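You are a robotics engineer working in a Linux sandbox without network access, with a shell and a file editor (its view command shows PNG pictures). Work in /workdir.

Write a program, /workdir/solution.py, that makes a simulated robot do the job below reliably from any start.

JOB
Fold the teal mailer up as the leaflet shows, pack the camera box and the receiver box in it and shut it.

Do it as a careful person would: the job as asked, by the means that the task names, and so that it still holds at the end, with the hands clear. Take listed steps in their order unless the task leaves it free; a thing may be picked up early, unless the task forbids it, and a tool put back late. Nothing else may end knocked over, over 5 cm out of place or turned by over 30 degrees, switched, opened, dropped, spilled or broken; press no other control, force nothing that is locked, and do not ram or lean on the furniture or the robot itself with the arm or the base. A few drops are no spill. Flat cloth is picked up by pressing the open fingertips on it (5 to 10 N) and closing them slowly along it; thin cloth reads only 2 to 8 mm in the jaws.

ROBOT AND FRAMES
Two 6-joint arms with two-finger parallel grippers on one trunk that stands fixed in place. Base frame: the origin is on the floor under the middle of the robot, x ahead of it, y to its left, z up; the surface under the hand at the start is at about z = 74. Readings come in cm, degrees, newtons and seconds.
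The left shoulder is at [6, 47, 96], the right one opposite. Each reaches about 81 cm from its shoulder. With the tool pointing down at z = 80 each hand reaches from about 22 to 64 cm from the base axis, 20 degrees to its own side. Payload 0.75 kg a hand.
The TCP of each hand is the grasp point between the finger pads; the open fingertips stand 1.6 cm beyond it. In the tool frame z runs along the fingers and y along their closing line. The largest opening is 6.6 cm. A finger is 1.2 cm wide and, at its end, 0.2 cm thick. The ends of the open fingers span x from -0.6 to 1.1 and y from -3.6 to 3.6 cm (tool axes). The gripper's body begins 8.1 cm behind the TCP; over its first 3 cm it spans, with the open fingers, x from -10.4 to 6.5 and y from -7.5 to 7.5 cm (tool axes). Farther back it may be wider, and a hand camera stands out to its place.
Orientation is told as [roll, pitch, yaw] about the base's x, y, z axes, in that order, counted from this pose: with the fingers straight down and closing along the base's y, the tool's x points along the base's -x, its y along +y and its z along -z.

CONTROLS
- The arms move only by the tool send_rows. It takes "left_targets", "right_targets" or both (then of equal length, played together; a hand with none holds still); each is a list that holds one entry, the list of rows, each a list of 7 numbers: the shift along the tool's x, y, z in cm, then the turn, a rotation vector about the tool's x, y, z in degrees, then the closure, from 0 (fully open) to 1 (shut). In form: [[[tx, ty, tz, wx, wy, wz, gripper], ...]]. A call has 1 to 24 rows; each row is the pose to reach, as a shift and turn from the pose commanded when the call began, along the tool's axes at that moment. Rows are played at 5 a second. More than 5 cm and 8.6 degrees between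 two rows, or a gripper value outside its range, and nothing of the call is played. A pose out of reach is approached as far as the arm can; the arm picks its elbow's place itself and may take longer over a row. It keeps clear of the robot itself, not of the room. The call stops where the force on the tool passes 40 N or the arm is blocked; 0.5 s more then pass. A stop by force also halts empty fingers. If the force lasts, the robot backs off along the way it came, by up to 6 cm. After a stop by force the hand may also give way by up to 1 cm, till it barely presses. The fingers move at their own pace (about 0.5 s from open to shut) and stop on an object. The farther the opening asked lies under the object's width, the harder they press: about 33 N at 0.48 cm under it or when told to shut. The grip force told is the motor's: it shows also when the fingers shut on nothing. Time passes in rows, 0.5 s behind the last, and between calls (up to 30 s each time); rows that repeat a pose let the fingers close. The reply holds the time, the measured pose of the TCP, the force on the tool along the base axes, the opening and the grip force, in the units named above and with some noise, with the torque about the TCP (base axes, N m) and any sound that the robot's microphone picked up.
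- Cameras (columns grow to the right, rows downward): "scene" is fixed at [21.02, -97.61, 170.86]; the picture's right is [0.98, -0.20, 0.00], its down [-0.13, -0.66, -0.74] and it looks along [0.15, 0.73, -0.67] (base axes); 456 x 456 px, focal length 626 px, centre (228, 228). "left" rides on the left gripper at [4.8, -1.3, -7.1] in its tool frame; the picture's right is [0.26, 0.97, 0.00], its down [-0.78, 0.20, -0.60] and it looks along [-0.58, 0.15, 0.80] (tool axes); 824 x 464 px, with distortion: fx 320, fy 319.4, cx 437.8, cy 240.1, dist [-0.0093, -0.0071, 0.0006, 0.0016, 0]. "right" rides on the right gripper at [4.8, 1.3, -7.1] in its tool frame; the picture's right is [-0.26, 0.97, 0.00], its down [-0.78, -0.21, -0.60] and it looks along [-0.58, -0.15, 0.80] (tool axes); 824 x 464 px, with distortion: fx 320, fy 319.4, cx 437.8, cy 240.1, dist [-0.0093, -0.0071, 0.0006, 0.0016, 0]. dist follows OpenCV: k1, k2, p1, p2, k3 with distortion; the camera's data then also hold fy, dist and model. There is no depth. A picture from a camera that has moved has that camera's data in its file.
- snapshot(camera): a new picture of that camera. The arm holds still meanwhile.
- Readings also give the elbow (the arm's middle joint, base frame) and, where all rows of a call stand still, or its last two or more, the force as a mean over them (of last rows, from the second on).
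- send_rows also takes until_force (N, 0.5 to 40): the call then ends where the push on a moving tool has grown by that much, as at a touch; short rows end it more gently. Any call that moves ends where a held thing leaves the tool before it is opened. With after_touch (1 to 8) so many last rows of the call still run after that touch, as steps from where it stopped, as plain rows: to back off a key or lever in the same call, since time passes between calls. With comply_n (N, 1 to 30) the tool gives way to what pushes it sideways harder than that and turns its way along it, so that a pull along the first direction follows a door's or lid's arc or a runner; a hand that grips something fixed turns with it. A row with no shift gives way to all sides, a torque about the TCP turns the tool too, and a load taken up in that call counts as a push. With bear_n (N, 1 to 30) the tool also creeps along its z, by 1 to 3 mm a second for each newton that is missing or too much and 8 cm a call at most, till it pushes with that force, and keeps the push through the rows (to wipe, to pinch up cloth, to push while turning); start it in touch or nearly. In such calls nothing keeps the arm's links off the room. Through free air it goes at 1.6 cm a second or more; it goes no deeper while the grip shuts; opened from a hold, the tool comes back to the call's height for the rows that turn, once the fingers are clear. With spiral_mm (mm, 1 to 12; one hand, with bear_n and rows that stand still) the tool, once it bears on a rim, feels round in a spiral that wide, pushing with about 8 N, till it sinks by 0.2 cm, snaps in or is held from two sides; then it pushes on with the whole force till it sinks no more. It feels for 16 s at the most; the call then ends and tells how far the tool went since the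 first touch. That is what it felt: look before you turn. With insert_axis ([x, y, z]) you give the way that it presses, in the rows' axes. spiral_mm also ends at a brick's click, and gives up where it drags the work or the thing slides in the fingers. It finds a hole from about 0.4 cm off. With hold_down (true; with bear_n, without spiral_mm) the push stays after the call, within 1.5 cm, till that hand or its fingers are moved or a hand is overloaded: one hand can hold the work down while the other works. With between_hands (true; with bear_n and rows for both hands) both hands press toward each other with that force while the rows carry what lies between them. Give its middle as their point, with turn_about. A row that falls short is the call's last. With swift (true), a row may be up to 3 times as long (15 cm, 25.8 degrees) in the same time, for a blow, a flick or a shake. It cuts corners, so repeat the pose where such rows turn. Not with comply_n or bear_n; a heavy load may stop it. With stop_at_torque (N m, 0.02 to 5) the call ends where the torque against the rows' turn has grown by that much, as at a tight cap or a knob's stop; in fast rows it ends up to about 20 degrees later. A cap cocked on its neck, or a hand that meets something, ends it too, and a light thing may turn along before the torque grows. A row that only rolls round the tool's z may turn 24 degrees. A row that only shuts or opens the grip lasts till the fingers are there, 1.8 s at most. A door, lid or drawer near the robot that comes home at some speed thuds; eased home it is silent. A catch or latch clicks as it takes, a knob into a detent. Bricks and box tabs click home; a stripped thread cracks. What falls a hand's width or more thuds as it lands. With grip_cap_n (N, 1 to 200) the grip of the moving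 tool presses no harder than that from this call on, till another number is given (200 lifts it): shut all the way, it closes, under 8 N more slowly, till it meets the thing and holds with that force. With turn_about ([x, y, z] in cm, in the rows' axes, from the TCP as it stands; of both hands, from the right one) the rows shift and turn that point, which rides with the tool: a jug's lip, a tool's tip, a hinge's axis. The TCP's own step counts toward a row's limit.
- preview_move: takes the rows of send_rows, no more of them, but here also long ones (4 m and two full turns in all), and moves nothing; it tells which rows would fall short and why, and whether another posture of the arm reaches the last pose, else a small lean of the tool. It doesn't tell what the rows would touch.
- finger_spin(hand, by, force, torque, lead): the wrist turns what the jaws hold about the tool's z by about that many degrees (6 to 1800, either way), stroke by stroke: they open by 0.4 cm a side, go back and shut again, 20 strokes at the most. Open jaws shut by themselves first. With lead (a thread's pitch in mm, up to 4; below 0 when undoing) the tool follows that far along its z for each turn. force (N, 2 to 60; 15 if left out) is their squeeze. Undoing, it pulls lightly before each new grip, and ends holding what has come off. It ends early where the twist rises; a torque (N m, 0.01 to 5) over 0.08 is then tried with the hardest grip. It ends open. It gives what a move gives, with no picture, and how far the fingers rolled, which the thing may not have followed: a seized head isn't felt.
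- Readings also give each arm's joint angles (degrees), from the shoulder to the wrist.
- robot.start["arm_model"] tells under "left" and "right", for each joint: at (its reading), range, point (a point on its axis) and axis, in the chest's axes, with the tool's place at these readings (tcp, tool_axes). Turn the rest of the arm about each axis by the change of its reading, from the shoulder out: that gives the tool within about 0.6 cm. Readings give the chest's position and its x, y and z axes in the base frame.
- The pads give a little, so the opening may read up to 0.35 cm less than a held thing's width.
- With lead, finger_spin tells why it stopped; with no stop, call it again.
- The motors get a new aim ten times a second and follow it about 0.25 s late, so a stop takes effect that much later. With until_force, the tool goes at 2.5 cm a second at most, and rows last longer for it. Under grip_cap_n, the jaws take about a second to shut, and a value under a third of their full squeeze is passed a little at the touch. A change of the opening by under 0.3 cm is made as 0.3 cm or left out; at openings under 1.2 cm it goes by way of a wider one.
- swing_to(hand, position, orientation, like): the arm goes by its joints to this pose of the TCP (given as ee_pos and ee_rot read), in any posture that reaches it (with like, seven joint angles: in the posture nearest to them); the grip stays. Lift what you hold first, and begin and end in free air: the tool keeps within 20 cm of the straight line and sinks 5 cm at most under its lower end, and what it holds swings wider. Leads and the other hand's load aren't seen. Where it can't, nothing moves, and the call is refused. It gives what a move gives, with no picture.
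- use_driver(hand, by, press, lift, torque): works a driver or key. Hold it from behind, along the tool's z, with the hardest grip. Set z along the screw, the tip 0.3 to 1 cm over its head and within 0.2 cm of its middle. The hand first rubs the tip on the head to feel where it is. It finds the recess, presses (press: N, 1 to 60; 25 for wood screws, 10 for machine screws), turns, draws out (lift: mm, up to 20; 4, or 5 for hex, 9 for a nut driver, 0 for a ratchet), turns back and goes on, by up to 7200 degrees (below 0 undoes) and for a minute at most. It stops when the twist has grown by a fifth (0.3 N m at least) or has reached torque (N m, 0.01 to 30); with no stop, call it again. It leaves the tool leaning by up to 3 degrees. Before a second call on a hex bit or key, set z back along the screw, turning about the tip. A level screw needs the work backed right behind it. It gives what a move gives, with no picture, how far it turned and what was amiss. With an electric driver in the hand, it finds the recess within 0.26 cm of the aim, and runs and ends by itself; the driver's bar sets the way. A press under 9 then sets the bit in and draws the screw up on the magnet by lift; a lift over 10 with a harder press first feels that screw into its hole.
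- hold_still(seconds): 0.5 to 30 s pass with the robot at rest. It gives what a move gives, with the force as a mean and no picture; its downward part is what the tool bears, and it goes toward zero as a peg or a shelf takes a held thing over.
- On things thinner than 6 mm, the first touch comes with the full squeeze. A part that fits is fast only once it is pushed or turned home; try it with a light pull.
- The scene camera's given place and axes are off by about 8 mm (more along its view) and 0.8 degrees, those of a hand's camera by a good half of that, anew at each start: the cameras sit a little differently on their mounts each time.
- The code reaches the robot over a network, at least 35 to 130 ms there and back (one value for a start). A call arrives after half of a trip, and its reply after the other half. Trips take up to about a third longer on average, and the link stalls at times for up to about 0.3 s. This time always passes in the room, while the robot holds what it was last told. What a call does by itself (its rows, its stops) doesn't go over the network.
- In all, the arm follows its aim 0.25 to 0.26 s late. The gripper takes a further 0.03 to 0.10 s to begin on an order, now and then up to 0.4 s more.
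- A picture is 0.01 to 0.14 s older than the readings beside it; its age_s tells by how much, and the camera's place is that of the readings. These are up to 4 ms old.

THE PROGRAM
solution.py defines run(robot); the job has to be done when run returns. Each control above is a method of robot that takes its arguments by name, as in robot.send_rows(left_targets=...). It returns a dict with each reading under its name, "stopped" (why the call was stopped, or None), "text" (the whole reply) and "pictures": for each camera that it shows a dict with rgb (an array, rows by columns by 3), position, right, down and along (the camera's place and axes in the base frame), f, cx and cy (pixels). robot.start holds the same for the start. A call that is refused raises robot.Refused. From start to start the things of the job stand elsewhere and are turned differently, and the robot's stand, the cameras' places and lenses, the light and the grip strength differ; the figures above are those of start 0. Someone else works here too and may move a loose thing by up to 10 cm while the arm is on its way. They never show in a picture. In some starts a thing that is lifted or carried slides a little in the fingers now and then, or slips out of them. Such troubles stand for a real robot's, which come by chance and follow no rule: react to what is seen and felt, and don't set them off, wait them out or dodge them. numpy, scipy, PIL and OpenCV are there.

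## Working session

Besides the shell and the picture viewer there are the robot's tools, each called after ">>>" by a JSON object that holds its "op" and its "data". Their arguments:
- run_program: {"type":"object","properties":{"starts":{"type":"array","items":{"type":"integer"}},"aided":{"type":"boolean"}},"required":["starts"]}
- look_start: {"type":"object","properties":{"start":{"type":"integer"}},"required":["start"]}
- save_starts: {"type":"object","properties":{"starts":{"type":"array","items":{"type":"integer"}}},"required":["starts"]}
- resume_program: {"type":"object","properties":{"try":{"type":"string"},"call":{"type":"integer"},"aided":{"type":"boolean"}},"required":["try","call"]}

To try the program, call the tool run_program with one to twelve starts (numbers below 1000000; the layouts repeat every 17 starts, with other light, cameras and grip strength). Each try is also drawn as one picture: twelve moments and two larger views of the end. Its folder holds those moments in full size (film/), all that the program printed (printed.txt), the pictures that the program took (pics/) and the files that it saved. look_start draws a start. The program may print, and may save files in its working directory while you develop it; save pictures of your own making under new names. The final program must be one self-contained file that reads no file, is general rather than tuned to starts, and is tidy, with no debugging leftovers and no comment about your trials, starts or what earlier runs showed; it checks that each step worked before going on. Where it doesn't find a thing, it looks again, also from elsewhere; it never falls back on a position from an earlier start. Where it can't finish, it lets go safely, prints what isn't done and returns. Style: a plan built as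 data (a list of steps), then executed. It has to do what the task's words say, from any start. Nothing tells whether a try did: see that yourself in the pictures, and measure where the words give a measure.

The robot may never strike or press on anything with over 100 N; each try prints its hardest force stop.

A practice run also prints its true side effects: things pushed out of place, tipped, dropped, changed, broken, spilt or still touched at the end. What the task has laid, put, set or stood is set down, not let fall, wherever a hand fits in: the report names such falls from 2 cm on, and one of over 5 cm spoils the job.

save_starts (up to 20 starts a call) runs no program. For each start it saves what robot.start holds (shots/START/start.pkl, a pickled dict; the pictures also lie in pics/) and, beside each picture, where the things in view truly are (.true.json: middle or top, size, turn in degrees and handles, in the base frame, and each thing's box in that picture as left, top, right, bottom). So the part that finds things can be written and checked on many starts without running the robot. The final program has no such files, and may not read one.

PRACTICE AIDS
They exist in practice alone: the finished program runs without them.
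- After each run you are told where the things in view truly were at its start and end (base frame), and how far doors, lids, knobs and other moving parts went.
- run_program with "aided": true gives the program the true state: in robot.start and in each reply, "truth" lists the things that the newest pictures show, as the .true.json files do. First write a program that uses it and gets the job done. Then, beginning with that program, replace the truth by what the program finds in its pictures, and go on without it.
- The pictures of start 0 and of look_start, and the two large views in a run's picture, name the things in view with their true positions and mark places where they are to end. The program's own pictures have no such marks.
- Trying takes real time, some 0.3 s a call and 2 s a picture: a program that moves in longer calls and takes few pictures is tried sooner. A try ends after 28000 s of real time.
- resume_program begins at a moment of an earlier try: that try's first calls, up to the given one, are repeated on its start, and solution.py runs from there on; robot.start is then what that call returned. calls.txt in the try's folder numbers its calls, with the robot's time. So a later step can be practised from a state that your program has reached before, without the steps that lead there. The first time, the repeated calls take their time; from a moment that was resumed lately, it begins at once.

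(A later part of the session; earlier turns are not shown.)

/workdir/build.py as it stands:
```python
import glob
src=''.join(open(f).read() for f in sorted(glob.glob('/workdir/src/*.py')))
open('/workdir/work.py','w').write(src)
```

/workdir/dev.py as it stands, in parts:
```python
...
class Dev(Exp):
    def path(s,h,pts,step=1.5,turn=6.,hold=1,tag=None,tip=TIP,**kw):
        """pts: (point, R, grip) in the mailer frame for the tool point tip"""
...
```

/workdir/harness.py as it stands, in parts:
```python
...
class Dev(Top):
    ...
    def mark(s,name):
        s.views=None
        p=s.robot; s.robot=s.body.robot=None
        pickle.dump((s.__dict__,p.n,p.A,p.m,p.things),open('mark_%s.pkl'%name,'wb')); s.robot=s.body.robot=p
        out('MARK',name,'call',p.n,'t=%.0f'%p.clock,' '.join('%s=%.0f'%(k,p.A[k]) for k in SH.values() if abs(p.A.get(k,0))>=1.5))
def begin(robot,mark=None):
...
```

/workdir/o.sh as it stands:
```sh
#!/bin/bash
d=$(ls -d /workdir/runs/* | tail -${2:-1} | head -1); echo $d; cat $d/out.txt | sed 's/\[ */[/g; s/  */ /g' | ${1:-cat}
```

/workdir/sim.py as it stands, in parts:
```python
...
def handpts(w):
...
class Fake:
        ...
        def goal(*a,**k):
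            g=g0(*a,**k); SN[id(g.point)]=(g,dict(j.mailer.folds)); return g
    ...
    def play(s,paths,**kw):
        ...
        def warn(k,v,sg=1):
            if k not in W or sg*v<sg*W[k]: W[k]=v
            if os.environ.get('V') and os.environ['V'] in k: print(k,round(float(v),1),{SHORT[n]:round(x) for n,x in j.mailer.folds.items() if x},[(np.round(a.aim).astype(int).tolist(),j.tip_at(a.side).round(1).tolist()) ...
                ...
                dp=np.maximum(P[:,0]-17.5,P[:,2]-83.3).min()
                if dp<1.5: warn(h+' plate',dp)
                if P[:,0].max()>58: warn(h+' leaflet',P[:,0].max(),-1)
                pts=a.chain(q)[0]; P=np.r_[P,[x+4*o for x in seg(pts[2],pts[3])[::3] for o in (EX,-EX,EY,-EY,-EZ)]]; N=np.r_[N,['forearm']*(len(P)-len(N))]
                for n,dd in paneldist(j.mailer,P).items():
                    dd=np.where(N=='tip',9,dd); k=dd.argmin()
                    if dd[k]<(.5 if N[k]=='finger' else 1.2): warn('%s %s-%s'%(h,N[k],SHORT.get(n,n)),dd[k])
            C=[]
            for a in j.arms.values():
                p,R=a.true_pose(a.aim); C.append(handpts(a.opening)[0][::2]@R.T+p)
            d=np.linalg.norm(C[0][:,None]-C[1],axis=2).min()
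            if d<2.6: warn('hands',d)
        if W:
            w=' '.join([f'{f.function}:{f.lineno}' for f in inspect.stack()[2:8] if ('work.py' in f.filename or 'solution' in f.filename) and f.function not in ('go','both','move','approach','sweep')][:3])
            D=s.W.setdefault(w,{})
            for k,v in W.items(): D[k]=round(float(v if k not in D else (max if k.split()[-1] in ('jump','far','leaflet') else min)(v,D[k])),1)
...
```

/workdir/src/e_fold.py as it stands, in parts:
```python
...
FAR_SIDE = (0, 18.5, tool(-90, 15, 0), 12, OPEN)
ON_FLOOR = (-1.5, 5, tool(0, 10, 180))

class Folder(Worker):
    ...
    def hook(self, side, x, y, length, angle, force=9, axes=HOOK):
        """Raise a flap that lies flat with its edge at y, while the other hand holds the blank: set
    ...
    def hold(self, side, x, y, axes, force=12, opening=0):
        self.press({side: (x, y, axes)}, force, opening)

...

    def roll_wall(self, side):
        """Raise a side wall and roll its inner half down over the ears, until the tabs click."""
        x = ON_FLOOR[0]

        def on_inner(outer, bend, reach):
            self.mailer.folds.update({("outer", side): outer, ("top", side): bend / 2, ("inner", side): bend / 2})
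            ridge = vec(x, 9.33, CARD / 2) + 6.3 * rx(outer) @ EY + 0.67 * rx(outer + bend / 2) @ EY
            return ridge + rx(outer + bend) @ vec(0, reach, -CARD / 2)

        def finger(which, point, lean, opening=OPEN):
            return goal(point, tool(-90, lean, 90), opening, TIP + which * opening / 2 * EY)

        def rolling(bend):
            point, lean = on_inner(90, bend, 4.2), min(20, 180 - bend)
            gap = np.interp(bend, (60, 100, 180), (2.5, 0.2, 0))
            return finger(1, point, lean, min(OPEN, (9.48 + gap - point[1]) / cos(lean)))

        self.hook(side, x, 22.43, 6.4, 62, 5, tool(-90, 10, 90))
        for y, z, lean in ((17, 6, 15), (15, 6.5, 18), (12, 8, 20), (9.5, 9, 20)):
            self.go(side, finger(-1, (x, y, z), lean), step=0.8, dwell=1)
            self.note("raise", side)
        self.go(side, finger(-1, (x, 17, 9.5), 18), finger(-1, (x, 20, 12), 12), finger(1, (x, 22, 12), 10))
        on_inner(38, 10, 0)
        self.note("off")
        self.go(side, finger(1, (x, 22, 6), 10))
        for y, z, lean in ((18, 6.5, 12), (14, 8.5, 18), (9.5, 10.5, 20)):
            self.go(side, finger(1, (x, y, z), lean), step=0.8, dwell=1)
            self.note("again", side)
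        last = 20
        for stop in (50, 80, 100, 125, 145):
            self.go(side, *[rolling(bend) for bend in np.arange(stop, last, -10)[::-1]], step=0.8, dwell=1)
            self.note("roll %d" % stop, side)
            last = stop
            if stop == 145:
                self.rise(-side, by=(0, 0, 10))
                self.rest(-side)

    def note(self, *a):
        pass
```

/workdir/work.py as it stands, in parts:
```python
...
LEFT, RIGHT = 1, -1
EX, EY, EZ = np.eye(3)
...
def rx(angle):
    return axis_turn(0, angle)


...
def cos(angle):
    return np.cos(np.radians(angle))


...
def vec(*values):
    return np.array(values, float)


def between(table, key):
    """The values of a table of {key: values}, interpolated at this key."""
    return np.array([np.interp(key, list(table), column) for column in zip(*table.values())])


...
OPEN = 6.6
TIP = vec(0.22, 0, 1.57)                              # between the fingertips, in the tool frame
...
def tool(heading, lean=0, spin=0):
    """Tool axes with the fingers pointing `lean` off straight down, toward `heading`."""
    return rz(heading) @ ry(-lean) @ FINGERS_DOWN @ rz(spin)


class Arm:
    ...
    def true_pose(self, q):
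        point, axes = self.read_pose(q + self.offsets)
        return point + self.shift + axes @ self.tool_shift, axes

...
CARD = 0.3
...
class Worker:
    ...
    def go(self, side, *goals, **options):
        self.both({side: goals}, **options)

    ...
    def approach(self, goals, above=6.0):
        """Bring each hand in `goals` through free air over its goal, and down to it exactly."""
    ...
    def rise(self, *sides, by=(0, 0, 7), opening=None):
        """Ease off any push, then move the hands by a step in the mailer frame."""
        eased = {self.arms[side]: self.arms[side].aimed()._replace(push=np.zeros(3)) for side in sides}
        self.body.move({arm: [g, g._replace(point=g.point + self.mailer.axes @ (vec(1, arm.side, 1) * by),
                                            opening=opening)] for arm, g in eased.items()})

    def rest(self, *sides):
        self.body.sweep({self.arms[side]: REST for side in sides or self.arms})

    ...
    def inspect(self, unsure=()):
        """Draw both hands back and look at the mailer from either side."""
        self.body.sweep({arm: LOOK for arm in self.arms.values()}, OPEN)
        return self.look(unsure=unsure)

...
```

>>> {"op": "resume_program", "data": {"try": "068_start6", "call": 236, "aided": true}}

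```text
start 6: the program ran to its end; ended at 594 s after 38 calls; force stops 0; side effects: parcel left side is still touched; parcel left inner is still touched; parcel front is still touched; picture: runs/073_start6/film.png
truly, at the start (base frame, cm): teal mailer middle [33.6, 1.6, 74.1], turned -104.0 degrees; camera box middle [30.4, 32.8, 75.0], turned 107.0 degrees; teal mailer inside top [34.0, 1.5, 74.3], turned -104.0 degrees; receiver box middle [32.2, -37.0, 74.9], turned 0.0 degrees; teal mailer right wall top middle [29.7, -13.9, 74.1], turned to 0.0 degrees (shut 90.0, open 0.0); teal mailer right outer wall middle [30.5, -10.5, 74.1], turned to -0.0 degrees (shut 90.0, open 0.0); teal mailer right inner wall middle [28.8, -17.2, 74.1], turned to 0.0 degrees (shut 90.0, open 0.0); teal mailer right back ear middle [39.2, -11.7, 74.1], turned to 0.0 degrees (shut 90.0, open 0.0); teal mailer right front ear middle [22.4, -7.4, 74.1], turned to -0.0 degrees (shut 90.0, open 0.0); teal mailer left outer wall middle [36.7, 13.7, 74.1], turned to -0.0 degrees (shut 90.0, open 0.0); teal mailer left front ear middle [28.0, 14.9, 74.1], turned to -0.0 degrees (shut 90.0, open 0.0); teal mailer left wall top middle [37.5, 17.1, 74.1], turned to 0.0 degrees (shut 90.0, open 0.0); teal mailer right lid wing middle [48.0, -12.9, 74.1], turned to 0.0 degrees (shut 90.0, open 0.0); teal mailer back wall middle [42.1, -0.6, 74.1], turned to -0.0 degrees (shut 90.0, open 0.0); teal mailer left inner wall middle [38.4, 20.4, 74.1], turned to 0.0 degrees (shut 90.0, open 0.0); teal mailer front wall middle [25.1, 3.8, 74.1], turned to 0.0 degrees (shut 90.0, open 0.0)
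truly, at the end (base frame, cm): teal mailer middle [36.6, 2.2, 81.1], turned -94.0 degrees; camera box middle [30.4, 32.8, 75.0], turned 107.0 degrees; teal mailer inside top [37.0, 2.2, 81.1], turned -94.0 degrees; receiver box middle [32.2, -37.0, 74.9], turned 0.0 degrees; teal mailer left front ear middle [35.0, 11.4, 85.4], turned to 88.8 degrees (shut 90.0, open 0.0); teal mailer left inner wall middle [38.7, 9.1, 85.8], turned to 96.0 degrees (shut 90.0, open 0.0); teal mailer left outer wall middle [38.3, 11.7, 84.1], turned to 85.7 degrees (shut 90.0, open 0.0); teal mailer left wall top middle [39.4, 11.7, 87.3], turned to 36.5 degrees (shut 90.0, open 0.0); teal mailer left back ear middle [41.7, 11.0, 83.1], turned to 88.6 degrees (shut 90.0, open 0.0); teal mailer front wall middle [32.0, 2.5, 86.1], turned to 83.9 degrees (shut 90.0, open 0.0); teal mailer back wall middle [43.4, 1.8, 82.0], turned to 81.2 degrees (shut 90.0, open 0.0); teal mailer left lid wing middle [48.3, 12.0, 89.6], turned to 0.0 degrees (shut 90.0, open 0.0); teal mailer lid middle [47.6, 1.5, 89.5], turned to -0.2 degrees (shut 90.0, open 0.0); teal mailer right front ear middle [33.8, -7.0, 85.3], turned to 82.0 degrees (shut 90.0, open 0.0); teal mailer right back ear middle [40.6, -7.3, 83.0], turned to 83.5 degrees (shut 90.0, open 0.0); teal mailer right outer wall middle [35.8, -10.2, 81.0], turned to -0.2 degrees (shut 90.0, open 0.0)
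truly, parts that move: teal mailer right wall top turns from 90 (shut) to 0 (open) degrees: 0 at the start, -0.1 to 0 on the way, -0.1 at the end; teal mailer right outer wall turns from 90 (shut) to 0 (open) degrees: -0 at the start, -0.2 to 0.2 on the way, -0.2 at the end; teal mailer right inner wall turns from 90 (shut) to 0 (open) degrees: 0 at the start, 0 to 0.3 on the way, 0.3 at the end; teal mailer right back ear turns from 90 (shut) to 0 (open) degrees: 0 at the start, 0 to 83.8 on the way, 83.5 at the end; teal mailer right front ear turns from 90 (shut) to 0 (open) degrees: -0 at the start, -0 to 82.3 on the way, 82 at the end; teal mailer left outer wall turns from 90 (shut) to 0 (open) degrees: -0 at the start, -0 to 90.4 on the way, 85.7 at the end; teal mailer left front ear turns from 90 (shut) to 0 (open) degrees: -0 at the start, -0 to 90 on the way, 88.8 at the end; teal mailer left wall top turns from 90 (shut) to 0 (open) degrees: 0 at the start, -0.1 to 59.9 on the way, 36.5 at the end
```

```bash
cd /workdir && ./o.sh
```

```text
/workdir/runs/073_start6
248 at l tip[-1.8 22.5 0.2] e[-0.3 0.1 0. ] F[-6 9 2] w6.61/0 Lo=0 Li=0 M=(37.7,0.2,74.1,1.0,0)
249 arc l tip[-1.8 19.5 5.2] e[-0.3 0.4 -0.6] F[-1 5 0] w6.61/1 Lo=9 Lt=18 Li=27
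250 raise l tip[-1.7 14.2 6.4] e[-0.2 0.4 -0.4] F[-2 2 -2] w6.61/0 Lo=14 Lt=19 Li=37
251 raise l tip[-1.5 12.4 7.3] e[-0. 0.5 -0.2] F[-2 6 2] w6.61/0 Lo=19 Lt=28 B=80 Li=45
252 raise l tip[-1.5 9.3 9.1] e[0. 0.4 -0. ] F[-3 6 3] w6.61/0 Lo=40 Lt=35 Li=48
253 raise l tip[-1.4 6.7 10.1] e[0.1 0.3 -0.1] F[-5 7 0] w6.61/1 Lo=60 LFe=86 Lt=32 Li=44
254 off LFe=85 Lt=15 Li=23
256 again l tip[-1.6 21.5 5.8] e[-0.1 0.2 0. ] F[-5 3 2] w6.58/0 Lo=26 Lt=18 Li=27
257 again l tip[-1.6 17.4 7.2] e[-0.1 0.2 -0.2] F[-3 4 2] w6.58/0 Lo=42 Lt=22 Li=31
258 again l tip[-1.6 13. 9.3] e[-0.1 0.4 -0.1] F[-5 6 1] w6.58/0 Lo=67 LFe=87 Li=30 F=87
259 roll 50 l tip[-1.4 9.2 8.9] e[0.1 0.2 0.2] F[-4 4 3] w6.40/0 Lo=79 LFe=88 Lt=28 Li=39 LBe=87
260 roll 80 l tip[-1.4 8. 6.8] e[0.1 0.2 0.1] F[-4 3 4] w6.44/0 Lo=81 Lt=38 Li=54
261 roll 100 l tip[-1.4 7.4 5.5] e[0.1 0.2 0.1] F[-2 4 4] w5.35/0 Lo=83 LFe=89 Lt=43 Li=64 LBe=88
262 roll 125 l tip[-1.5 7.4 3.7] e[0. -0. 0.] F[1 -1 4] w4.72/0 Lo=88 Lt=45 Li=83 LBe=89
263 roll 145 l tip[-1.6 7.7 2.9] e[-0.1 -0.1 0.2] F[0 -1 5] w3.64/1 Lt=43 Li=101
MARK 145 call 266 t=583 Lo=88 Lt=42 Li=103 LFe=89 RFe=82 LBe=89 RBe=84 F=87 B=80
267 shut l tip[-1.5 9. 2.4] e[-0. 0. 0.] F[-2 4 2] w1.68/5 Lo=90 LFe=90 Lt=44 Li=124 LBe=90 M=(37.8,0.8,74.2,1.0,0)
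268 down l tip[-1.5 9.1 2.3] e[-0. 0.1 -0.1] F[0 2 6] w1.19/7 Lt=52 B=81 Li=123 M=(37.8,0.6,74.1,1.0,0)
269 down l tip[-1.5 9.2 2.3] e[-0. 0.2 -0.1] F[0 0 10] w0.88/11 Lt=57 Li=122
270 down l tip[-1.6 9.2 2. ] e[-0.1 0.2 -0.3] F[1 0 12] w0.88/10 Lt=59 Li=120
271 down l tip[-1.6 9.2 1.5] e[-0.1 0.2 -0.7] F[4 -5 12] w0.88/10 Lt=60
272 down l tip[-1.9 9.5 0.8] e[-0.4 0.5 -1.2] F[2 -3 16] w0.88/10 M=(37.7,0.8,74.1,1.0,0)
273 open l tip[-1.8 9.3 1. ] e[-0.3 0.3 -0.8] F[0 0 0] w5.04/2 Lo=86 LFe=89 Lt=40 Li=93 LBe=89 M=(37.6,2.4,74.2,-2.0,0)
274 off Lt=36 Li=96 F=84 M=(36.6,2.2,81.1,-4.0,20)
```

```bash
cd /workdir && python3 - <<'E'
s=open('src/e_fold.py').read()
i=s.index('        def on_inner(outer, bend, reach):'); k=s.index('    def note(')
s=s[:i]+'''        def finger(which, y, z, lean, opening=OPEN):
            return goal((x, y, z), tool(-90, lean, 90), opening, TIP + which * opening / 2 * EY)

        def rolling(bend):
            top, reach, gap = between(ROLL, bend)
            self.mailer.folds.update({("outer", side): 90, ("top", side): top, ("inner", side): bend - top})
            _, y, z = vec(0, 9.33, 6.45) + 0.67 * rx(top) @ EZ + rx(bend) @ vec(0, CARD / 2, reach)
            lean = min(20, 180 - bend)
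            return finger(1, y, z, lean, min(OPEN, (9.48 + gap - y) / cos(lean)))

        self.hook(side, x, 22.43, 6.4, 60, 5, tool(-90, 10, 90))
        for y, z, lean in ((17, 5.2, 15), (15, 5.6, 18), (12.5, 7, 20), (10.5, 8, 20)):
            self.go(side, finger(-1, y, z, lean), step=0.8, dwell=1)
            self.note("raise", side)
        self.go(side, finger(-1, 17, 9.5, 18), finger(-1, 20, 12, 12), finger(1, 22, 12, 10))
        self.mailer.folds.update({("outer", side): 30, ("top", side): 10, ("inner", side): 10})
        self.note("off")
        self.go(side, finger(1, 22, 5.5, 10))
        for y, z, lean in ((18, 6, 12), (14, 7, 18), (10, 8.3, 20)):
            self.go(side, finger(1, y, z, lean), step=0.8, dwell=1)
            self.note("again", side)
        last = 30
        for stop in (50, 80, 100, 125, 145):
            self.go(side, *[rolling(bend) for bend in np.arange(stop, last, -10)[::-1]], step=0.8, dwell=1)
            self.note("roll %d" % stop, side)
            last = stop
        self.rise(-side, by=(0, 2, 10))
        self.rest(-side)

'''+s[k:]
s=s.replace("ON_FLOOR =","ROLL = {30: (15, 1.5, 3), 100: (78, 2.2, 1), 125: (84, 3.0, 0.2), 150: (85, 3.8, 0.1), 180: (88, 4.2, 0)}\nON_FLOOR =")
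open('src/e_fold.py','w').write(s)
E
python3 build.py; cat > solution.py <<'E'
import sys; sys.path.insert(0,'/workdir')
from harness import *
@guarded
def run(robot):
    j=begin(robot,'068_start6:ears')
    j.mailer.folds.update({'front':88,'back':81})
    side=LEFT
    j.hold(-side,*ON_FLOOR)
    j.roll_wall(side); j.mark('145')
    ax=tool(-90,0,90); x=-1.5
    def g(z,w,push=0,y=9): return goal((x,y,z),ax,w,push=(0,0,-push))
    j.go(side,g(2.4,0),dwell=6,step=.3,grip_cap_n=16); j.note('shut',side)
    j.go(side,g(2.4,0),dwell=3,grip_cap_n=4); j.note('ease',side)
    for z,p in ((2.2,3),(2.0,6),(1.8,8)):
        j.go(side,g(z,0,p),dwell=1); j.note('down',side)
    j.go(side,g(1.8,0),g(1.8,2.5,y=9),dwell=1); j.note('open',side)
E
python3 sim.py
```

```text
roll_wall:912 run:9 {hands: 1.6}
roll_wall:919 run:9 {l finger-Li: 0.1}
roll_wall:923 run:9 {l finger-Li: -0.1}
run:12 {l finger-Lt: -0.0, l finger-Li: -0.1, l finger-LFe: 0.0, l finger-Lo: 0.0}
run:13 {l finger-LFe: 0.0, l finger-Lo: 0.2, l finger-Lt: 0.1, l finger-Li: 0.3}
run:15 {l finger-LFe: -0.0, l finger-Lo: 0.2, l finger-Lt: -0.1, l finger-Li: 0.1}
run:16 {l finger-LFe: -0.0, l finger-Lo: 0.2, l finger-Lt: -0.0, l finger-Li: 0.1}
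calls 30 rows 234
```

>>> {"op": "resume_program", "data": {"try": "068_start6", "call": 236, "aided": true}}

```text
start 6: the program ran to its end; ended at 593 s after 37 calls; force stops 0; side effects: parcel left side is still touched; parcel left inner is still touched; picture: runs/074_start6/film.png
truly, at the start (base frame, cm): teal mailer middle [33.6, 1.6, 74.1], turned -104.0 degrees; camera box middle [30.4, 32.8, 75.0], turned 107.0 degrees; teal mailer inside top [34.0, 1.5, 74.3], turned -104.0 degrees; receiver box middle [32.2, -37.0, 74.9], turned 0.0 degrees; teal mailer right wall top middle [29.7, -13.9, 74.1], turned to 0.0 degrees (shut 90.0, open 0.0); teal mailer right outer wall middle [30.5, -10.5, 74.1], turned to -0.0 degrees (shut 90.0, open 0.0); teal mailer right inner wall middle [28.8, -17.2, 74.1], turned to 0.0 degrees (shut 90.0, open 0.0); teal mailer right back ear middle [39.2, -11.7, 74.1], turned to 0.0 degrees (shut 90.0, open 0.0); teal mailer right front ear middle [22.4, -7.4, 74.1], turned to -0.0 degrees (shut 90.0, open 0.0); teal mailer left outer wall middle [36.7, 13.7, 74.1], turned to -0.0 degrees (shut 90.0, open 0.0); teal mailer left front ear middle [28.0, 14.9, 74.1], turned to -0.0 degrees (shut 90.0, open 0.0); teal mailer left wall top middle [37.5, 17.1, 74.1], turned to 0.0 degrees (shut 90.0, open 0.0); teal mailer right lid wing middle [48.0, -12.9, 74.1], turned to 0.0 degrees (shut 90.0, open 0.0); teal mailer back wall middle [42.1, -0.6, 74.1], turned to -0.0 degrees (shut 90.0, open 0.0); teal mailer left inner wall middle [38.4, 20.4, 74.1], turned to 0.0 degrees (shut 90.0, open 0.0); teal mailer front wall middle [25.1, 3.8, 74.1], turned to 0.0 degrees (shut 90.0, open 0.0)
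truly, at the end (base frame, cm): teal mailer middle [37.7, 1.2, 74.1], turned -90.0 degrees; camera box middle [30.4, 32.8, 75.0], turned 107.0 degrees; teal mailer inside top [38.1, 1.2, 74.3], turned -90.0 degrees; receiver box middle [32.2, -37.0, 74.9], turned 0.0 degrees; teal mailer left front ear middle [34.4, 10.2, 77.3], turned to 89.5 degrees (shut 90.0, open 0.0); teal mailer left inner wall middle [37.7, 9.2, 77.9], turned to 115.3 degrees (shut 90.0, open 0.0); teal mailer left outer wall middle [37.7, 10.6, 77.3], turned to 89.7 degrees (shut 90.0, open 0.0); teal mailer left wall top middle [37.7, 10.3, 80.7], turned to 48.4 degrees (shut 90.0, open 0.0); teal mailer left back ear middle [41.4, 10.3, 77.5], turned to 89.5 degrees (shut 90.0, open 0.0); teal mailer front wall middle [31.9, 1.2, 77.3], turned to 87.3 degrees (shut 90.0, open 0.0); teal mailer back wall middle [43.9, 1.2, 77.3], turned to 81.3 degrees (shut 90.0, open 0.0); teal mailer left lid wing middle [45.2, 11.8, 85.8], turned to 0.0 degrees (shut 90.0, open 0.0); teal mailer lid middle [45.2, 1.2, 85.8], turned to -0.2 degrees (shut 90.0, open 0.0); teal mailer right front ear middle [34.4, -8.1, 77.3], turned to 82.0 degrees (shut 90.0, open 0.0); teal mailer right back ear middle [41.4, -8.0, 77.5], turned to 83.5 degrees (shut 90.0, open 0.0); teal mailer right outer wall middle [37.8, -11.3, 74.2], turned to 0.0 degrees (shut 90.0, open 0.0)
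truly, parts that move: teal mailer right wall top turns from 90 (shut) to 0 (open) degrees: 0 at the start, -0.1 to 0 on the way, -0.1 at the end; teal mailer right outer wall turns from 90 (shut) to 0 (open) degrees: -0 at the start, -0 to 0.2 on the way, 0 at the end; teal mailer right inner wall turns from 90 (shut) to 0 (open) degrees: 0 at the start, 0 to 0.3 on the way, 0.3 at the end; teal mailer right back ear turns from 90 (shut) to 0 (open) degrees: 0 at the start, 0 to 83.8 on the way, 83.5 at the end; teal mailer right front ear turns from 90 (shut) to 0 (open) degrees: -0 at the start, -0 to 82.3 on the way, 82 at the end; teal mailer left outer wall turns from 90 (shut) to 0 (open) degrees: -0 at the start, -0 to 90.5 on the way, 89.7 at the end; teal mailer left front ear turns from 90 (shut) to 0 (open) degrees: -0 at the start, -0 to 90 on the way, 89.5 at the end; teal mailer left wall top turns from 90 (shut) to 0 (open) degrees: 0 at the start, -0.1 to 59.6 on the way, 48.4 at the end
```

```bash
cd /workdir && ./o.sh
```

```text
/workdir/runs/074_start6
249 at l tip[-1.8 22.5 0.1] e[-0.3 0.1 0. ] F[-5 9 2] w6.61/0 Lo=0 Li=0 M=(37.7,0.2,74.1,1.0,0)
250 arc l tip[-1.7 19.9 5.4] e[-0.2 0.7 -0.3] F[1 5 1] w6.61/0 Lo=4 Lt=17 Li=33
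251 raise l tip[-1.7 14.2 6. ] e[-0.2 0.4 -0. ] F[-3 6 2] w6.61/0 Lo=13 Li=38
252 raise l tip[-1.4 12.4 6.4] e[0.1 0.6 -0.2] F[-4 8 4] w6.61/0 Lo=15 Lt=25 Li=56
253 raise l tip[-1.5 9.8 8. ] e[0. 0.4 -0.1] F[-2 6 3] w6.61/1 Lo=34 B=80 Li=68
254 raise l tip[-1.4 7.7 9. ] e[0.1 0.3 -0.1] F[-5 7 2] w6.61/0 Lo=52 Lt=24 Li=67
255 off Lt=10 Li=34
257 again l tip[-1.7 21.4 5.1] e[-0.2 0.2 -0.2] F[-3 4 2] w6.58/0 Lo=22 Lt=12 Li=42
258 again l tip[-1.5 17.4 5.9] e[0. 0.3 -0. ] F[-4 5 3] w6.58/0 Lo=33 Lt=18 Li=57
259 again l tip[-1.4 13.6 7.2] e[0.1 0.5 -0. ] F[-3 5 2] w6.58/0 Lo=60 LFe=86 Lt=20 Li=59
260 roll 50 l tip[-1.4 10.2 7.6] e[0.1 0.4 0.2] F[-4 5 3] w4.34/0 Lo=78 LFe=88 Lt=19 Li=57 F=87
261 roll 80 l tip[-1.4 9. 6.7] e[0.1 0.1 0.2] F[-3 5 5] w4.65/0 Lo=86 LFe=89 Lt=22 Li=67 LBe=88
262 roll 100 l tip[-1.4 8.5 5.9] e[0.1 0. 0.3] F[-4 4 5] w4.27/1 Lo=88 Lt=24 Li=82 LBe=89
263 roll 125 l tip[-1.5 7.9 4.5] e[0. -0. 0.2] F[-3 4 4] w3.78/0 Lo=85 Lt=22 B=81 Li=105 LBe=88
264 roll 145 l tip[-1.6 7.8 3.2] e[-0.1 -0.2 0.2] F[0 0 3] w3.43/1 Lo=89 Lt=21 Li=122 LBe=89
MARK 145 call 267 t=584 Lo=89 Lt=19 Li=125 LFe=90 RFe=82 LBe=89 RBe=84 F=87 B=81
268 shut l tip[-1.5 9. 2.6] e[-0. -0. 0.2] F[-3 7 4] w0.94/13 Lo=90 LFe=90 Lt=54 Li=123 LBe=90 M=(37.9,0.3,74.1,1.0,0)
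269 ease l tip[-1.5 9. 2.5] e[0. -0. 0.1] F[-2 3 4] w0.98/5 Lt=57 Li=121
270 down l tip[-1.5 8.9 2.4] e[0. -0.1 0.2] F[1 0 7] w0.94/4 Lt=58 Li=120
271 down l tip[-1.5 9.1 1.7] e[-0. 0.1 -0.3] F[-1 1 6] w0.94/4 Lt=59 M=(37.9,0.4,74.1,1.0,0)
272 down l tip[-1.7 9.2 1.3] e[-0.2 0.2 -0.5] F[0 2 5] w0.91/4 Lt=60 M=(37.8,0.6,74.1,1.0,0)
273 open l tip[-1.7 9.2 1.2] e[-0.2 0.2 -0.6] F[3 -2 0] w2.52/1 Lt=48 Li=115 M=(37.7,1.2,74.1,0.0,0)
```

```bash
cd /workdir && cp src/e_fold.py old/e_fold_074.py && python3 - <<'E'
s=open('src/e_fold.py').read()
i=s.index('    def roll_wall'); k=s.index('    def note(')
s=s[:i]+'''    def roll_wall(self, side):
        """Raise a side wall and bend its inner half over the ears, while the other hand holds the floor."""
        def lifting(y, z, lean):
            return goal((ON_FLOOR[0], y, z), tool(-90, lean, 90), OPEN, TIP - OPEN / 2 * EY)

        def bending(y, z, lean, outer, bend):
            self.mailer.folds.update({("outer", side): outer, ("top", side): bend / 3, ("inner", side): bend / 1.5})
            return goal((RIDGE_X, y, z), tool(-90, lean, 0), 0)

        self.hook(side, ON_FLOOR[0], 22.43, 6.4, 60, 5, tool(-90, 10, 90))
        self.go(side, lifting(17, 6, 15), lifting(15, 6.5, 18), lifting(12.5, 8, 20), lifting(10.8, 9, 20), step=0.8, dwell=1)
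        self.note("raise", side)
        self.go(side, lifting(17, 9, 15), lifting(24, 13, 10))
        self.approach({side: bending(22.5, 4.5, 50, 22, 25)}, above=8)
        self.note("off")
        for step in ((18, 5.5, 50, 25, 40), (14, 7.8, 55, 55, 45), (10, 9.3, 60, 78, 45), (7.5, 8.6, 60, 88, 55), (5.8, 6.9, 60, 90, 90)):
            self.go(side, bending(*step), step=0.8, dwell=1)
            self.note("bend", side)

    def lock_wall(self, side):
        """Push the inner wall home with the far hand, and press the ridge down until the tabs click."""
        def pushing(bend, reach, push=0):
            top = np.interp(bend, (90, 150, 180), (30, 55, 75))
            self.mailer.folds.update({("top", side): top, ("inner", side): bend - top})
            _, y, z = vec(0, 9.33, 6.45) + 0.67 * rx(top) @ EZ + rx(bend) @ vec(0, CARD / 2 + 0.2, reach)
            return goal((-0.7, -y, z), tool(-90, np.interp(bend, (90, 180), (20, 30)), 90), 0, push=(0, -push, 0))

        def pressing(force, z=6.6):
            return goal((RIDGE_X, 7.9, z), tool(-90, 60, 0), 0, push=(0, 0, -force))

        self.rise(-side, by=(0, 0, 8))
        over = pushing(90, 4.8)
        self.go(-side, over._replace(point=over.point + 1.5 * EZ), *[pushing(bend, 4.8) for bend in (90, 100, 110, 120)], dwell=1)
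        self.note("over", -side)
        self.go(side, pressing(0, 7.8), pressing(0, 7.2), pressing(6, 7), step=0.5, dwell=1)
        self.note("ridge", side)
        for bend in (135, 150, 165):
            self.go(-side, pushing(bend, 5), step=0.5, dwell=1)
            self.note("push", -side)
        self.go(side, pressing(8), dwell=1)
        self.note("ridge", side)
        self.go(-side, pushing(175, 5, 3), pushing(180, 5, 6), step=0.3, dwell=1)
        self.note("home", -side)
        for force in (12, 16, 20):
            self.go(side, pressing(force), dwell=1)
            self.note("press", side)
        self.rise(-side, by=(0, 4, 1))
        self.note("far off")
        self.rise(side, by=(0, 5, 5))
        self.note("near off")
        self.rise(-side, by=(0, 0, 9))

'''+s[k:]
import re
s=re.sub(r"ROLL = .*\n","RIDGE_X = -3.2\n",s)
open('src/e_fold.py','w').write(s)
E
python3 build.py; cat > solution.py <<'E'
import sys; sys.path.insert(0,'/workdir')
from harness import *
@guarded
def run(robot):
    j=begin(robot,'068_start6:ears')
    j.mailer.folds.update({'front':88,'back':81})
    for side in (LEFT,RIGHT):
        j.hold(-side,*ON_FLOOR)
        j.roll_wall(side); j.mark('bent%d'%side)
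        j.lock_wall(side); j.inspect(); j.mailer.folds.update({'front':88,'back':81}); j.mark('wall%d'%side)
E
python3 sim.py
```

```text
roll_wall:906 run:9 {hands: 2.0}
roll_wall:912 run:9 {l finger-Lt: 0.4, l finger-Li: 0.4, r finger-Rt: 0.4, r finger-Ri: 0.4}
rise:684 lock_wall:926 run:10 {r rail-Li: 1.0, l rail-Ri: 1.0}
lock_wall:928 run:10 {hands: 1.8}
lock_wall:930 run:10 {hands: 2.0}
lock_wall:933 run:10 {hands: 1.4}
lock_wall:935 run:10 {hands: 1.4}
lock_wall:937 run:10 {hands: 0.8, r cam-Lid: 1.2, l cam-Lid: 1.2}
lock_wall:940 run:10 {hands: 0.8}
rise:684 lock_wall:942 run:10 {r cam-Lid: 1.2, hands: 0.8, l cam-Lid: 1.2}
calls 64 rows 550
```

```bash
cd /workdir && python3 - <<'E'
s=open('sim.py').read()
s=s.replace("""            C=[]
            for a in j.arms.values():
                p,R=a.true_pose(a.aim); C.append(handpts(a.opening)[0][::2]@R.T+p)
            d=np.linalg.norm(C[0][:,None]-C[1],axis=2).min()
            if d<2.6: warn('hands',d)""","""            C=[]
            for a in j.arms.values():
                p,R=a.true_pose(a.aim); P,N=handpts(a.opening); C.append(P@R.T+p); C.append(N)
            D=np.linalg.norm(C[0][:,None]-C[2],axis=2); fing=np.isin(C[1],('tip','finger'))[:,None]&np.isin(C[3],('tip','finger'))
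            for DD,lim in ((np.where(fing,9,D),2.5),(np.where(fing,D,9),1)):
                i0,i1=np.unravel_index(DD.argmin(),D.shape)
                if DD.min()<lim: warn('hands %s/%s'%(C[1][i0],C[3][i1]),DD.min())""")
open('sim.py','w').write(s)
E
python3 sim.py; V="r rail-Li" python3 sim.py | head -5
```

```text
roll_wall:906 run:9 {hands tip/rail: 2.0, hands rail/tip: 2.0}
roll_wall:912 run:9 {l finger-Lt: 0.4, l finger-Li: 0.4, r finger-Rt: 0.4, r finger-Ri: 0.4}
rise:684 lock_wall:926 run:10 {r rail-Li: 1.0, l rail-Ri: 1.0}
lock_wall:933 run:10 {hands finger/rail: 2.4, hands rail/finger: 2.4}
lock_wall:937 run:10 {hands finger/rail: 1.9, hands tip/finger: 0.6, r cam-Lid: 1.2, hands rail/finger: 1.9, hands finger/tip: 0.6, l cam-Lid: 1.2}
lock_wall:940 run:10 {hands finger/rail: 1.9, hands tip/finger: 0.6, hands rail/finger: 1.9, hands finger/tip: 0.6}
rise:684 lock_wall:942 run:10 {r cam-Lid: 1.2, hands finger/rail: 1.9, hands tip/finger: 0.6, l cam-Lid: 1.2, hands rail/finger: 1.9, hands finger/tip: 0.6}
calls 64 rows 550
r rail-Li 1.0 {'F': 88, 'B': 81, 'LFe': 88, 'LBe': 87, 'Lo': 90, 'Lt': 30, 'Li': 60, 'RFe': 87, 'RBe': 89} [([58, 45, 81, -10, 47, -114], [-1.0, 5.0, 0.4])]
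r rail-Li 1.0 {'F': 88, 'B': 81, 'LFe': 88, 'LBe': 87, 'Lo': 90, 'Lt': 30, 'Li': 60, 'RFe': 87, 'RBe': 89} [([58, 45, 81, -10, 47, -114], [-1.0, 5.0, 0.4])]
r rail-Li 1.0 {'F': 88, 'B': 81, 'LFe': 88, 'LBe': 87, 'Lo': 90, 'Lt': 30, 'Li': 60, 'RFe': 87, 'RBe': 89} [([58, 45, 81, -10, 47, -114], [-1.0, 5.0, 0.4])]
roll_wall:906 run:9 {hands tip/rail: 2.0, hands rail/tip: 2.0}
roll_wall:912 run:9 {l finger-Lt: 0.4, l finger-Li: 0.4, r finger-Rt: 0.4, r finger-Ri: 0.4}
```

>>> {"op": "resume_program", "data": {"try": "068_start6", "call": 236, "aided": true}}

```text
start 6: the program ran to its end; ended at 677 s after 80 calls; force stops 0; side effects: none; picture: runs/075_start6/film.png
truly, at the start (base frame, cm): teal mailer middle [33.6, 1.6, 74.1], turned -104.0 degrees; camera box middle [30.4, 32.8, 75.0], turned 107.0 degrees; teal mailer inside top [34.0, 1.5, 74.3], turned -104.0 degrees; receiver box middle [32.2, -37.0, 74.9], turned 0.0 degrees; teal mailer right wall top middle [29.7, -13.9, 74.1], turned to 0.0 degrees (shut 90.0, open 0.0); teal mailer right outer wall middle [30.5, -10.5, 74.1], turned to -0.0 degrees (shut 90.0, open 0.0); teal mailer right inner wall middle [28.8, -17.2, 74.1], turned to 0.0 degrees (shut 90.0, open 0.0); teal mailer right back ear middle [39.2, -11.7, 74.1], turned to 0.0 degrees (shut 90.0, open 0.0); teal mailer right front ear middle [22.4, -7.4, 74.1], turned to -0.0 degrees (shut 90.0, open 0.0); teal mailer left outer wall middle [36.7, 13.7, 74.1], turned to -0.0 degrees (shut 90.0, open 0.0); teal mailer left front ear middle [28.0, 14.9, 74.1], turned to -0.0 degrees (shut 90.0, open 0.0); teal mailer left wall top middle [37.5, 17.1, 74.1], turned to 0.0 degrees (shut 90.0, open 0.0); teal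 mailer right lid wing middle [48.0, -12.9, 74.1], turned to 0.0 degrees (shut 90.0, open 0.0); teal mailer back wall middle [42.1, -0.6, 74.1], turned to -0.0 degrees (shut 90.0, open 0.0); teal mailer left inner wall middle [38.4, 20.4, 74.1], turned to 0.0 degrees (shut 90.0, open 0.0); teal mailer front wall middle [25.1, 3.8, 74.1], turned to 0.0 degrees (shut 90.0, open 0.0)
truly, at the end (base frame, cm): teal mailer middle [37.6, 0.4, 74.1], turned -89.0 degrees; camera box middle [30.4, 32.8, 75.0], turned 107.0 degrees; teal mailer inside top [38.0, 0.4, 74.3], turned -89.0 degrees; receiver box middle [32.2, -37.0, 74.9], turned 0.0 degrees; teal mailer left inner wall middle [37.5, 15.2, 80.9], turned to 62.1 degrees (shut 90.0, open 0.0); teal mailer left lid wing middle [44.9, 11.0, 85.9], turned to 0.0 degrees (shut 90.0, open 0.0); teal mailer right lid wing middle [45.1, -10.1, 85.9], turned to 0.1 degrees (shut 90.0, open 0.0); teal mailer tuck flap middle [46.3, 0.5, 94.0], turned to -0.0 degrees (shut 90.0, open 0.0); teal mailer left wall top middle [37.5, 15.4, 77.6], turned to 4.8 degrees (shut 90.0, open 0.0); teal mailer right front ear middle [34.5, -9.2, 77.2], turned to 76.2 degrees (shut 90.0, open 0.0); teal mailer left front ear middle [34.4, 9.6, 77.2], turned to 84.9 degrees (shut 90.0, open 0.0); teal mailer right inner wall middle [37.8, -19.0, 74.7], turned to 4.1 degrees (shut 90.0, open 0.0); teal mailer left outer wall middle [37.5, 12.4, 75.8], turned to 31.3 degrees (shut 90.0, open 0.0); teal mailer lid middle [45.0, 0.4, 85.8], turned to -1.4 degrees (shut 90.0, open 0.0); teal mailer left back ear middle [41.1, 9.6, 77.5], turned to 85.9 degrees (shut 90.0, open 0.0); teal mailer right back ear middle [41.3, -8.9, 77.5], turned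 to 83.7 degrees (shut 90.0, open 0.0)
truly, parts that move: teal mailer right wall top turns from 90 (shut) to 0 (open) degrees: 0 at the start, -0.1 to 4.9 on the way, 4.9 at the end; teal mailer right outer wall turns from 90 (shut) to 0 (open) degrees: -0 at the start, -0 to 0.9 on the way, 0.1 at the end; teal mailer right inner wall turns from 90 (shut) to 0 (open) degrees: 0 at the start, 0 to 4.1 on the way, 4.1 at the end; teal mailer right back ear turns from 90 (shut) to 0 (open) degrees: 0 at the start, 0 to 83.8 on the way, 83.7 at the end; teal mailer right front ear turns from 90 (shut) to 0 (open) degrees: -0 at the start, -0 to 82.3 on the way, 76.2 at the end; teal mailer left outer wall turns from 90 (shut) to 0 (open) degrees: -0 at the start, -0.1 to 84.9 on the way, 31.3 at the end; teal mailer left front ear turns from 90 (shut) to 0 (open) degrees: -0 at the start, -0 to 88.9 on the way, 84.9 at the end; teal mailer left wall top turns from 90 (shut) to 0 (open) degrees: 0 at the start, -0.1 to 15.9 on the way, 4.8 at the end
```

```bash
cd /workdir && ./o.sh
```

```text
/workdir/runs/075_start6
248 at l tip[-1.8 22.5 0.2] e[-0.3 0.1 0.1] F[-5 11 2] w6.61/0 Lo=0 B=80 Li=0 M=(37.7,0.2,74.1,1.0,0)
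249 arc l tip[-1.7 20.2 5.3] e[-0.2 0.9 -0.4] F[-4 10 4] w6.61/0 Lt=13 Li=38
250 raise l tip[-1.4 8.1 10. ] e[0.1 0.4 -0.1] F[-4 6 2] w6.61/0 Lo=51 Lt=14 Li=61
255 off Lo=21 Lt=4 Li=32
256 bend l tip[-3.4 18.2 5.4] e[-0.2 0.2 -0.1] F[0 0 -5] w0.00/22 Lo=22
257 bend l tip[-3.1 14.3 7.6] e[0.1 0.3 -0.2] F[0 2 -3] w0.00/22 Lo=46 Lt=7 Li=40
258 bend l tip[-3.2 10.3 9.1] e[0. 0.3 -0.2] F[-4 4 4] w0.00/22 Lo=69 LFe=87 Lt=9 Li=43
259 bend l tip[-3.2 7.6 8.8] e[0. 0.1 0.2] F[-3 4 5] w0.00/22 Lo=85 LFe=89 Lt=12 Li=55 LBe=88
260 bend l tip[-3.2 5.8 7. ] e[0. -0. 0.1] F[-2 3 5] w0.00/22 Lo=73 LFe=88 Lt=16 Li=98 F=87 LBe=86
MARK bent1 call 260 t=574 Lo=73 Lt=16 Li=98 LFe=88 RFe=82 LBe=86 RBe=84 F=87 B=80
262 over r tip[-0.8 -4.4 5. ] e[-0.1 0.2 0.1] F[0 0 2] w0.00/22 Lt=15 Li=100
263 ridge l tip[-3.2 7.9 7.3] e[0. -0. 0.3] F[-2 2 14] w0.00/22 Lo=65 LFe=86 Lt=12 B=81 Li=102 LBe=99
264 push r tip[-0.8 -4.9 3.6] e[-0.1 0.1 0. ] F[1 -1 3] w0.00/22 Lo=66 LFe=87 LBe=102
265 push r tip[-0.6 -5.8 2.6] e[0.1 0.2 -0.1] F[-5 9 3] w0.00/22 Lo=65 LFe=86 LBe=100
266 push r tip[-0.3 -6.6 1.9] e[0.4 0.5 -0.1] F[-5 10 2] w0.00/22 Lo=59 B=82 Li=103 LBe=87
267 ridge l tip[-3. 7.8 7.4] e[0.2 -0.1 0.8] F[-3 3 18] w0.00/21 Li=104
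268 home r tip[-0.2 -8.2 2.1] e[0.5 0.2 0.4] F[-7 18 6] w0.00/22 Lo=57 LFe=85 Lt=11 B=83 Li=105 LBe=83 M=(37.7,0.4,75.5,1.0,9)
269 press l tip[-2.1 8.2 7.5] e[1.1 0.3 0.9] F[-1 8 27] w0.00/22 
270 press l tip[-2. 8.3 7.5] e[1.2 0.4 0.9] F[0 6 29] w0.00/22 B=84 Li=106 M=(37.7,0.4,75.5,1.0,8)
271 press l tip[-2. 8.3 7.5] e[1.2 0.4 0.9] F[-2 8 34] w0.00/22 M=(37.7,0.4,75.4,1.0,8)
272 far off Lo=68 LFe=87 B=86 LBe=108 Lid=-1 M=(37.7,0.3,74.1,0.0,0)
273 near off Lo=42 LFe=85 Lt=5 B=83 Li=62 LBe=86 M=(37.7,0.3,74.1,1.0,0)
278 look [37.1 0.2 0.4] d [-0.6 -0.1 -0.6] n 404 F=79/87 B=82/83 LFe=85/85 LBe=89/86 Lo=95/42 Lt=76/5 Li=105/62 RFe=87/82 RBe=89/84 0.2s
MARK wall1 call 278 t=0 Lo=42 Lt=5 Li=62 LFe=85 RFe=82 LBe=86 RBe=84 F=87 B=83
287 at r tip[-1.6 22.5 0. ] e[-0.1 0. 0. ] F[-3 8 3] w6.61/0 Lo=27 Lt=7 Li=85 M=(37.7,0.3,74.1,0.0,0)
288 arc r tip[-2.2 19. 5.2] e[-0.7 -0.3 -0.3] F[-1 3 -1] w6.58/0 Rt=5 Ri=4
289 raise r tip[-1.8 7.8 10.1] e[-0.3 0.1 -0. ] F[-6 5 1] w6.58/0 Li=84
293 off Lo=31 Lt=5 Li=62
294 bend r tip[-3.4 18.1 5.4] e[-0.2 0.1 -0.1] F[1 0 -4] w0.00/22 
295 bend r tip[-3.4 14.2 7.7] e[-0.2 0.2 -0.1] F[2 1 -5] w0.00/22 
296 bend r tip[-3.5 10. 9.2] e[-0.3 0. -0.1] F[-4 2 2] w0.00/22 
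297 bend r tip[-3.3 7.5 8.6] e[-0.1 -0. -0. ] F[-3 4 3] w0.00/22 
298 bend r tip[-3.3 5.8 6.8] e[-0.1 -0. -0.1] F[-3 3 3] w0.00/22 
MARK bent-1 call 298 t=648 Lo=31 Lt=5 Li=62 Rt=5 Ri=4 LFe=85 RFe=82 LBe=86 RBe=84 F=87 B=83
300 over l tip[-0.8 -4.5 4.8] e[-0.1 0. -0. ] F[1 -1 3] w0.00/22 B=82 M=(37.6,0.4,74.1,0.0,0)
301 ridge r tip[-3.4 8.2 6.4] e[-0.2 0.3 -0.6] F[0 -1 5] w0.00/22 RFe=80
302 push l tip[-0.9 -4.9 3.5] e[-0.2 0.1 -0.1] F[-1 2 3] w0.00/22 F=88
303 push l tip[-0.7 -5.9 2.6] e[0. 0.1 -0.1] F[-3 6 3] w0.00/22 RFe=79
304 push l tip[-0.7 -6.9 2. ] e[-0. 0.2 -0. ] F[-3 5 3] w0.00/22 
305 ridge r tip[-3.1 8.3 6.3] e[0.1 0.4 -0.3] F[-2 1 10] w0.00/22 RFe=78 LFe=86 F=91 M=(37.6,0.4,74.2,0.0,0)
306 home l tip[-1.9 -9.3 2.1] e[-1.2 -1. 0.5] F[-4 9 2] w0.00/22 Ro=1 RFe=77 LFe=88 F=92 M=(37.6,0.4,74.3,0.0,1)
307 press r tip[-2.9 8.3 6.2] e[0.3 0.4 -0.4] F[1 0 14] w0.00/22 Ro=0 M=(37.6,0.4,74.2,1.0,0)
308 press r tip[-2.9 8.3 6.2] e[0.3 0.4 -0.4] F[2 -1 18] w0.00/22 
309 press r tip[-2.9 8.3 6.2] e[0.3 0.4 -0.4] F[6 -3 22] w0.00/22 
310 far off 
311 near off RFe=76 LFe=85 F=90 M=(37.6,0.4,74.1,1.0,0)
316 look [37. 0.3 0.4] d [-0.6 -0.1 -0.6] n 340 F=78/90 B=81/82 LFe=87/85 LBe=90/86 Lo=96/31 Lt=76/5 Li=105/62 RFe=89/76 RBe=90/84 Ro=91/0 Rt=75/5 Ri=105/4 0.2s
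MARK wall-1 call 316 t=0 Lo=31 Lt=5 Li=62 Rt=5 Ri=4 LFe=85 RFe=76 LBe=86 RBe=84 F=90 B=82
```

```bash
cd /workdir && cp src/e_fold.py old/e_fold_075.py && cp old/e_fold_074.py src/e_fold.py && python3 - <<'E'
import re
s=open('src/e_fold.py').read()
s=re.sub(r"ROLL = .*\n","ROLL = {30: (15, 2.6, 3), 60: (40, 3.6, 2), 100: (75, 4.4, 0.5), 125: (84, 4.4, 0.2), 180: (88, 4.2, 0)}\n",s)
s=s.replace("self.hook(side, x, 22.43, 6.4, 60, 5, tool(-90, 10, 90))","self.hook(side, x, 22.43, 6.8, 60, 8, tool(-90, 10, 90))")
s=s.replace("((17, 5.2, 15), (15, 5.6, 18), (12.5, 7, 20), (10.5, 8, 20))","((17, 6, 15), (15, 6.8, 18), (12.5, 8.3, 20), (10.8, 9.2, 20))")
s=s.replace("((18, 6, 12), (14, 7, 18), (10, 8.3, 20))","((18, 6.3, 12), (14, 8, 18), (10, 9.3, 20))")
s=s.replace("ON_FLOOR = (-1.5, 5,","ON_FLOOR = (-1.5, 5.3,")
open('src/e_fold.py','w').write(s)
E
python3 build.py; cat > solution.py <<'E'
import sys; sys.path.insert(0,'/workdir')
from harness import *
@guarded
def run(robot):
    j=begin(robot,'068_start6:ears')
    j.mailer.folds.update({'front':88,'back':81})
    side=LEFT
    j.hold(-side,*ON_FLOOR)
    j.roll_wall(side); j.mark('145')
    ax=tool(-90,0,90); x=-1.5
    def g(z,w,push=0,y=9): return goal((x,y,z),ax,w,push=(0,0,-push))
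    j.go(side,g(2.6,0),dwell=8,step=.3,grip_cap_n=14); j.note('shut',side)
    for z,p in ((2.5,4),(2.4,8),(2.3,12),(2.2,16),(2.0,20)):
        j.go(side,g(z,0,p),dwell=1); j.note('down',side)
    j.go(side,g(1.8,0),g(1.8,2.5,y=9),dwell=1); j.note('open',side)
E
python3 sim.py
```

```text
roll_wall:912 run:9 {hands tip/rail: 2.4}
roll_wall:923 run:9 {hands tip/rail: 2.0, hands finger/rail: 2.3}
rise:684 roll_wall:926 run:9 {hands rail/rail: 2.2}
run:12 {l finger-Lt: -0.1, l finger-Li: -0.1, l finger-LFe: 0.2, l finger-Lo: 0.0}
run:14 {l finger-LFe: -0.0, l finger-Lo: 0.2, l finger-Lt: -0.1, l finger-Li: 0.2}
run:15 {l finger-LFe: -0.0, l finger-Lo: 0.2, l finger-Lt: -0.1, l finger-Li: 0.1}
calls 31 rows 244
```

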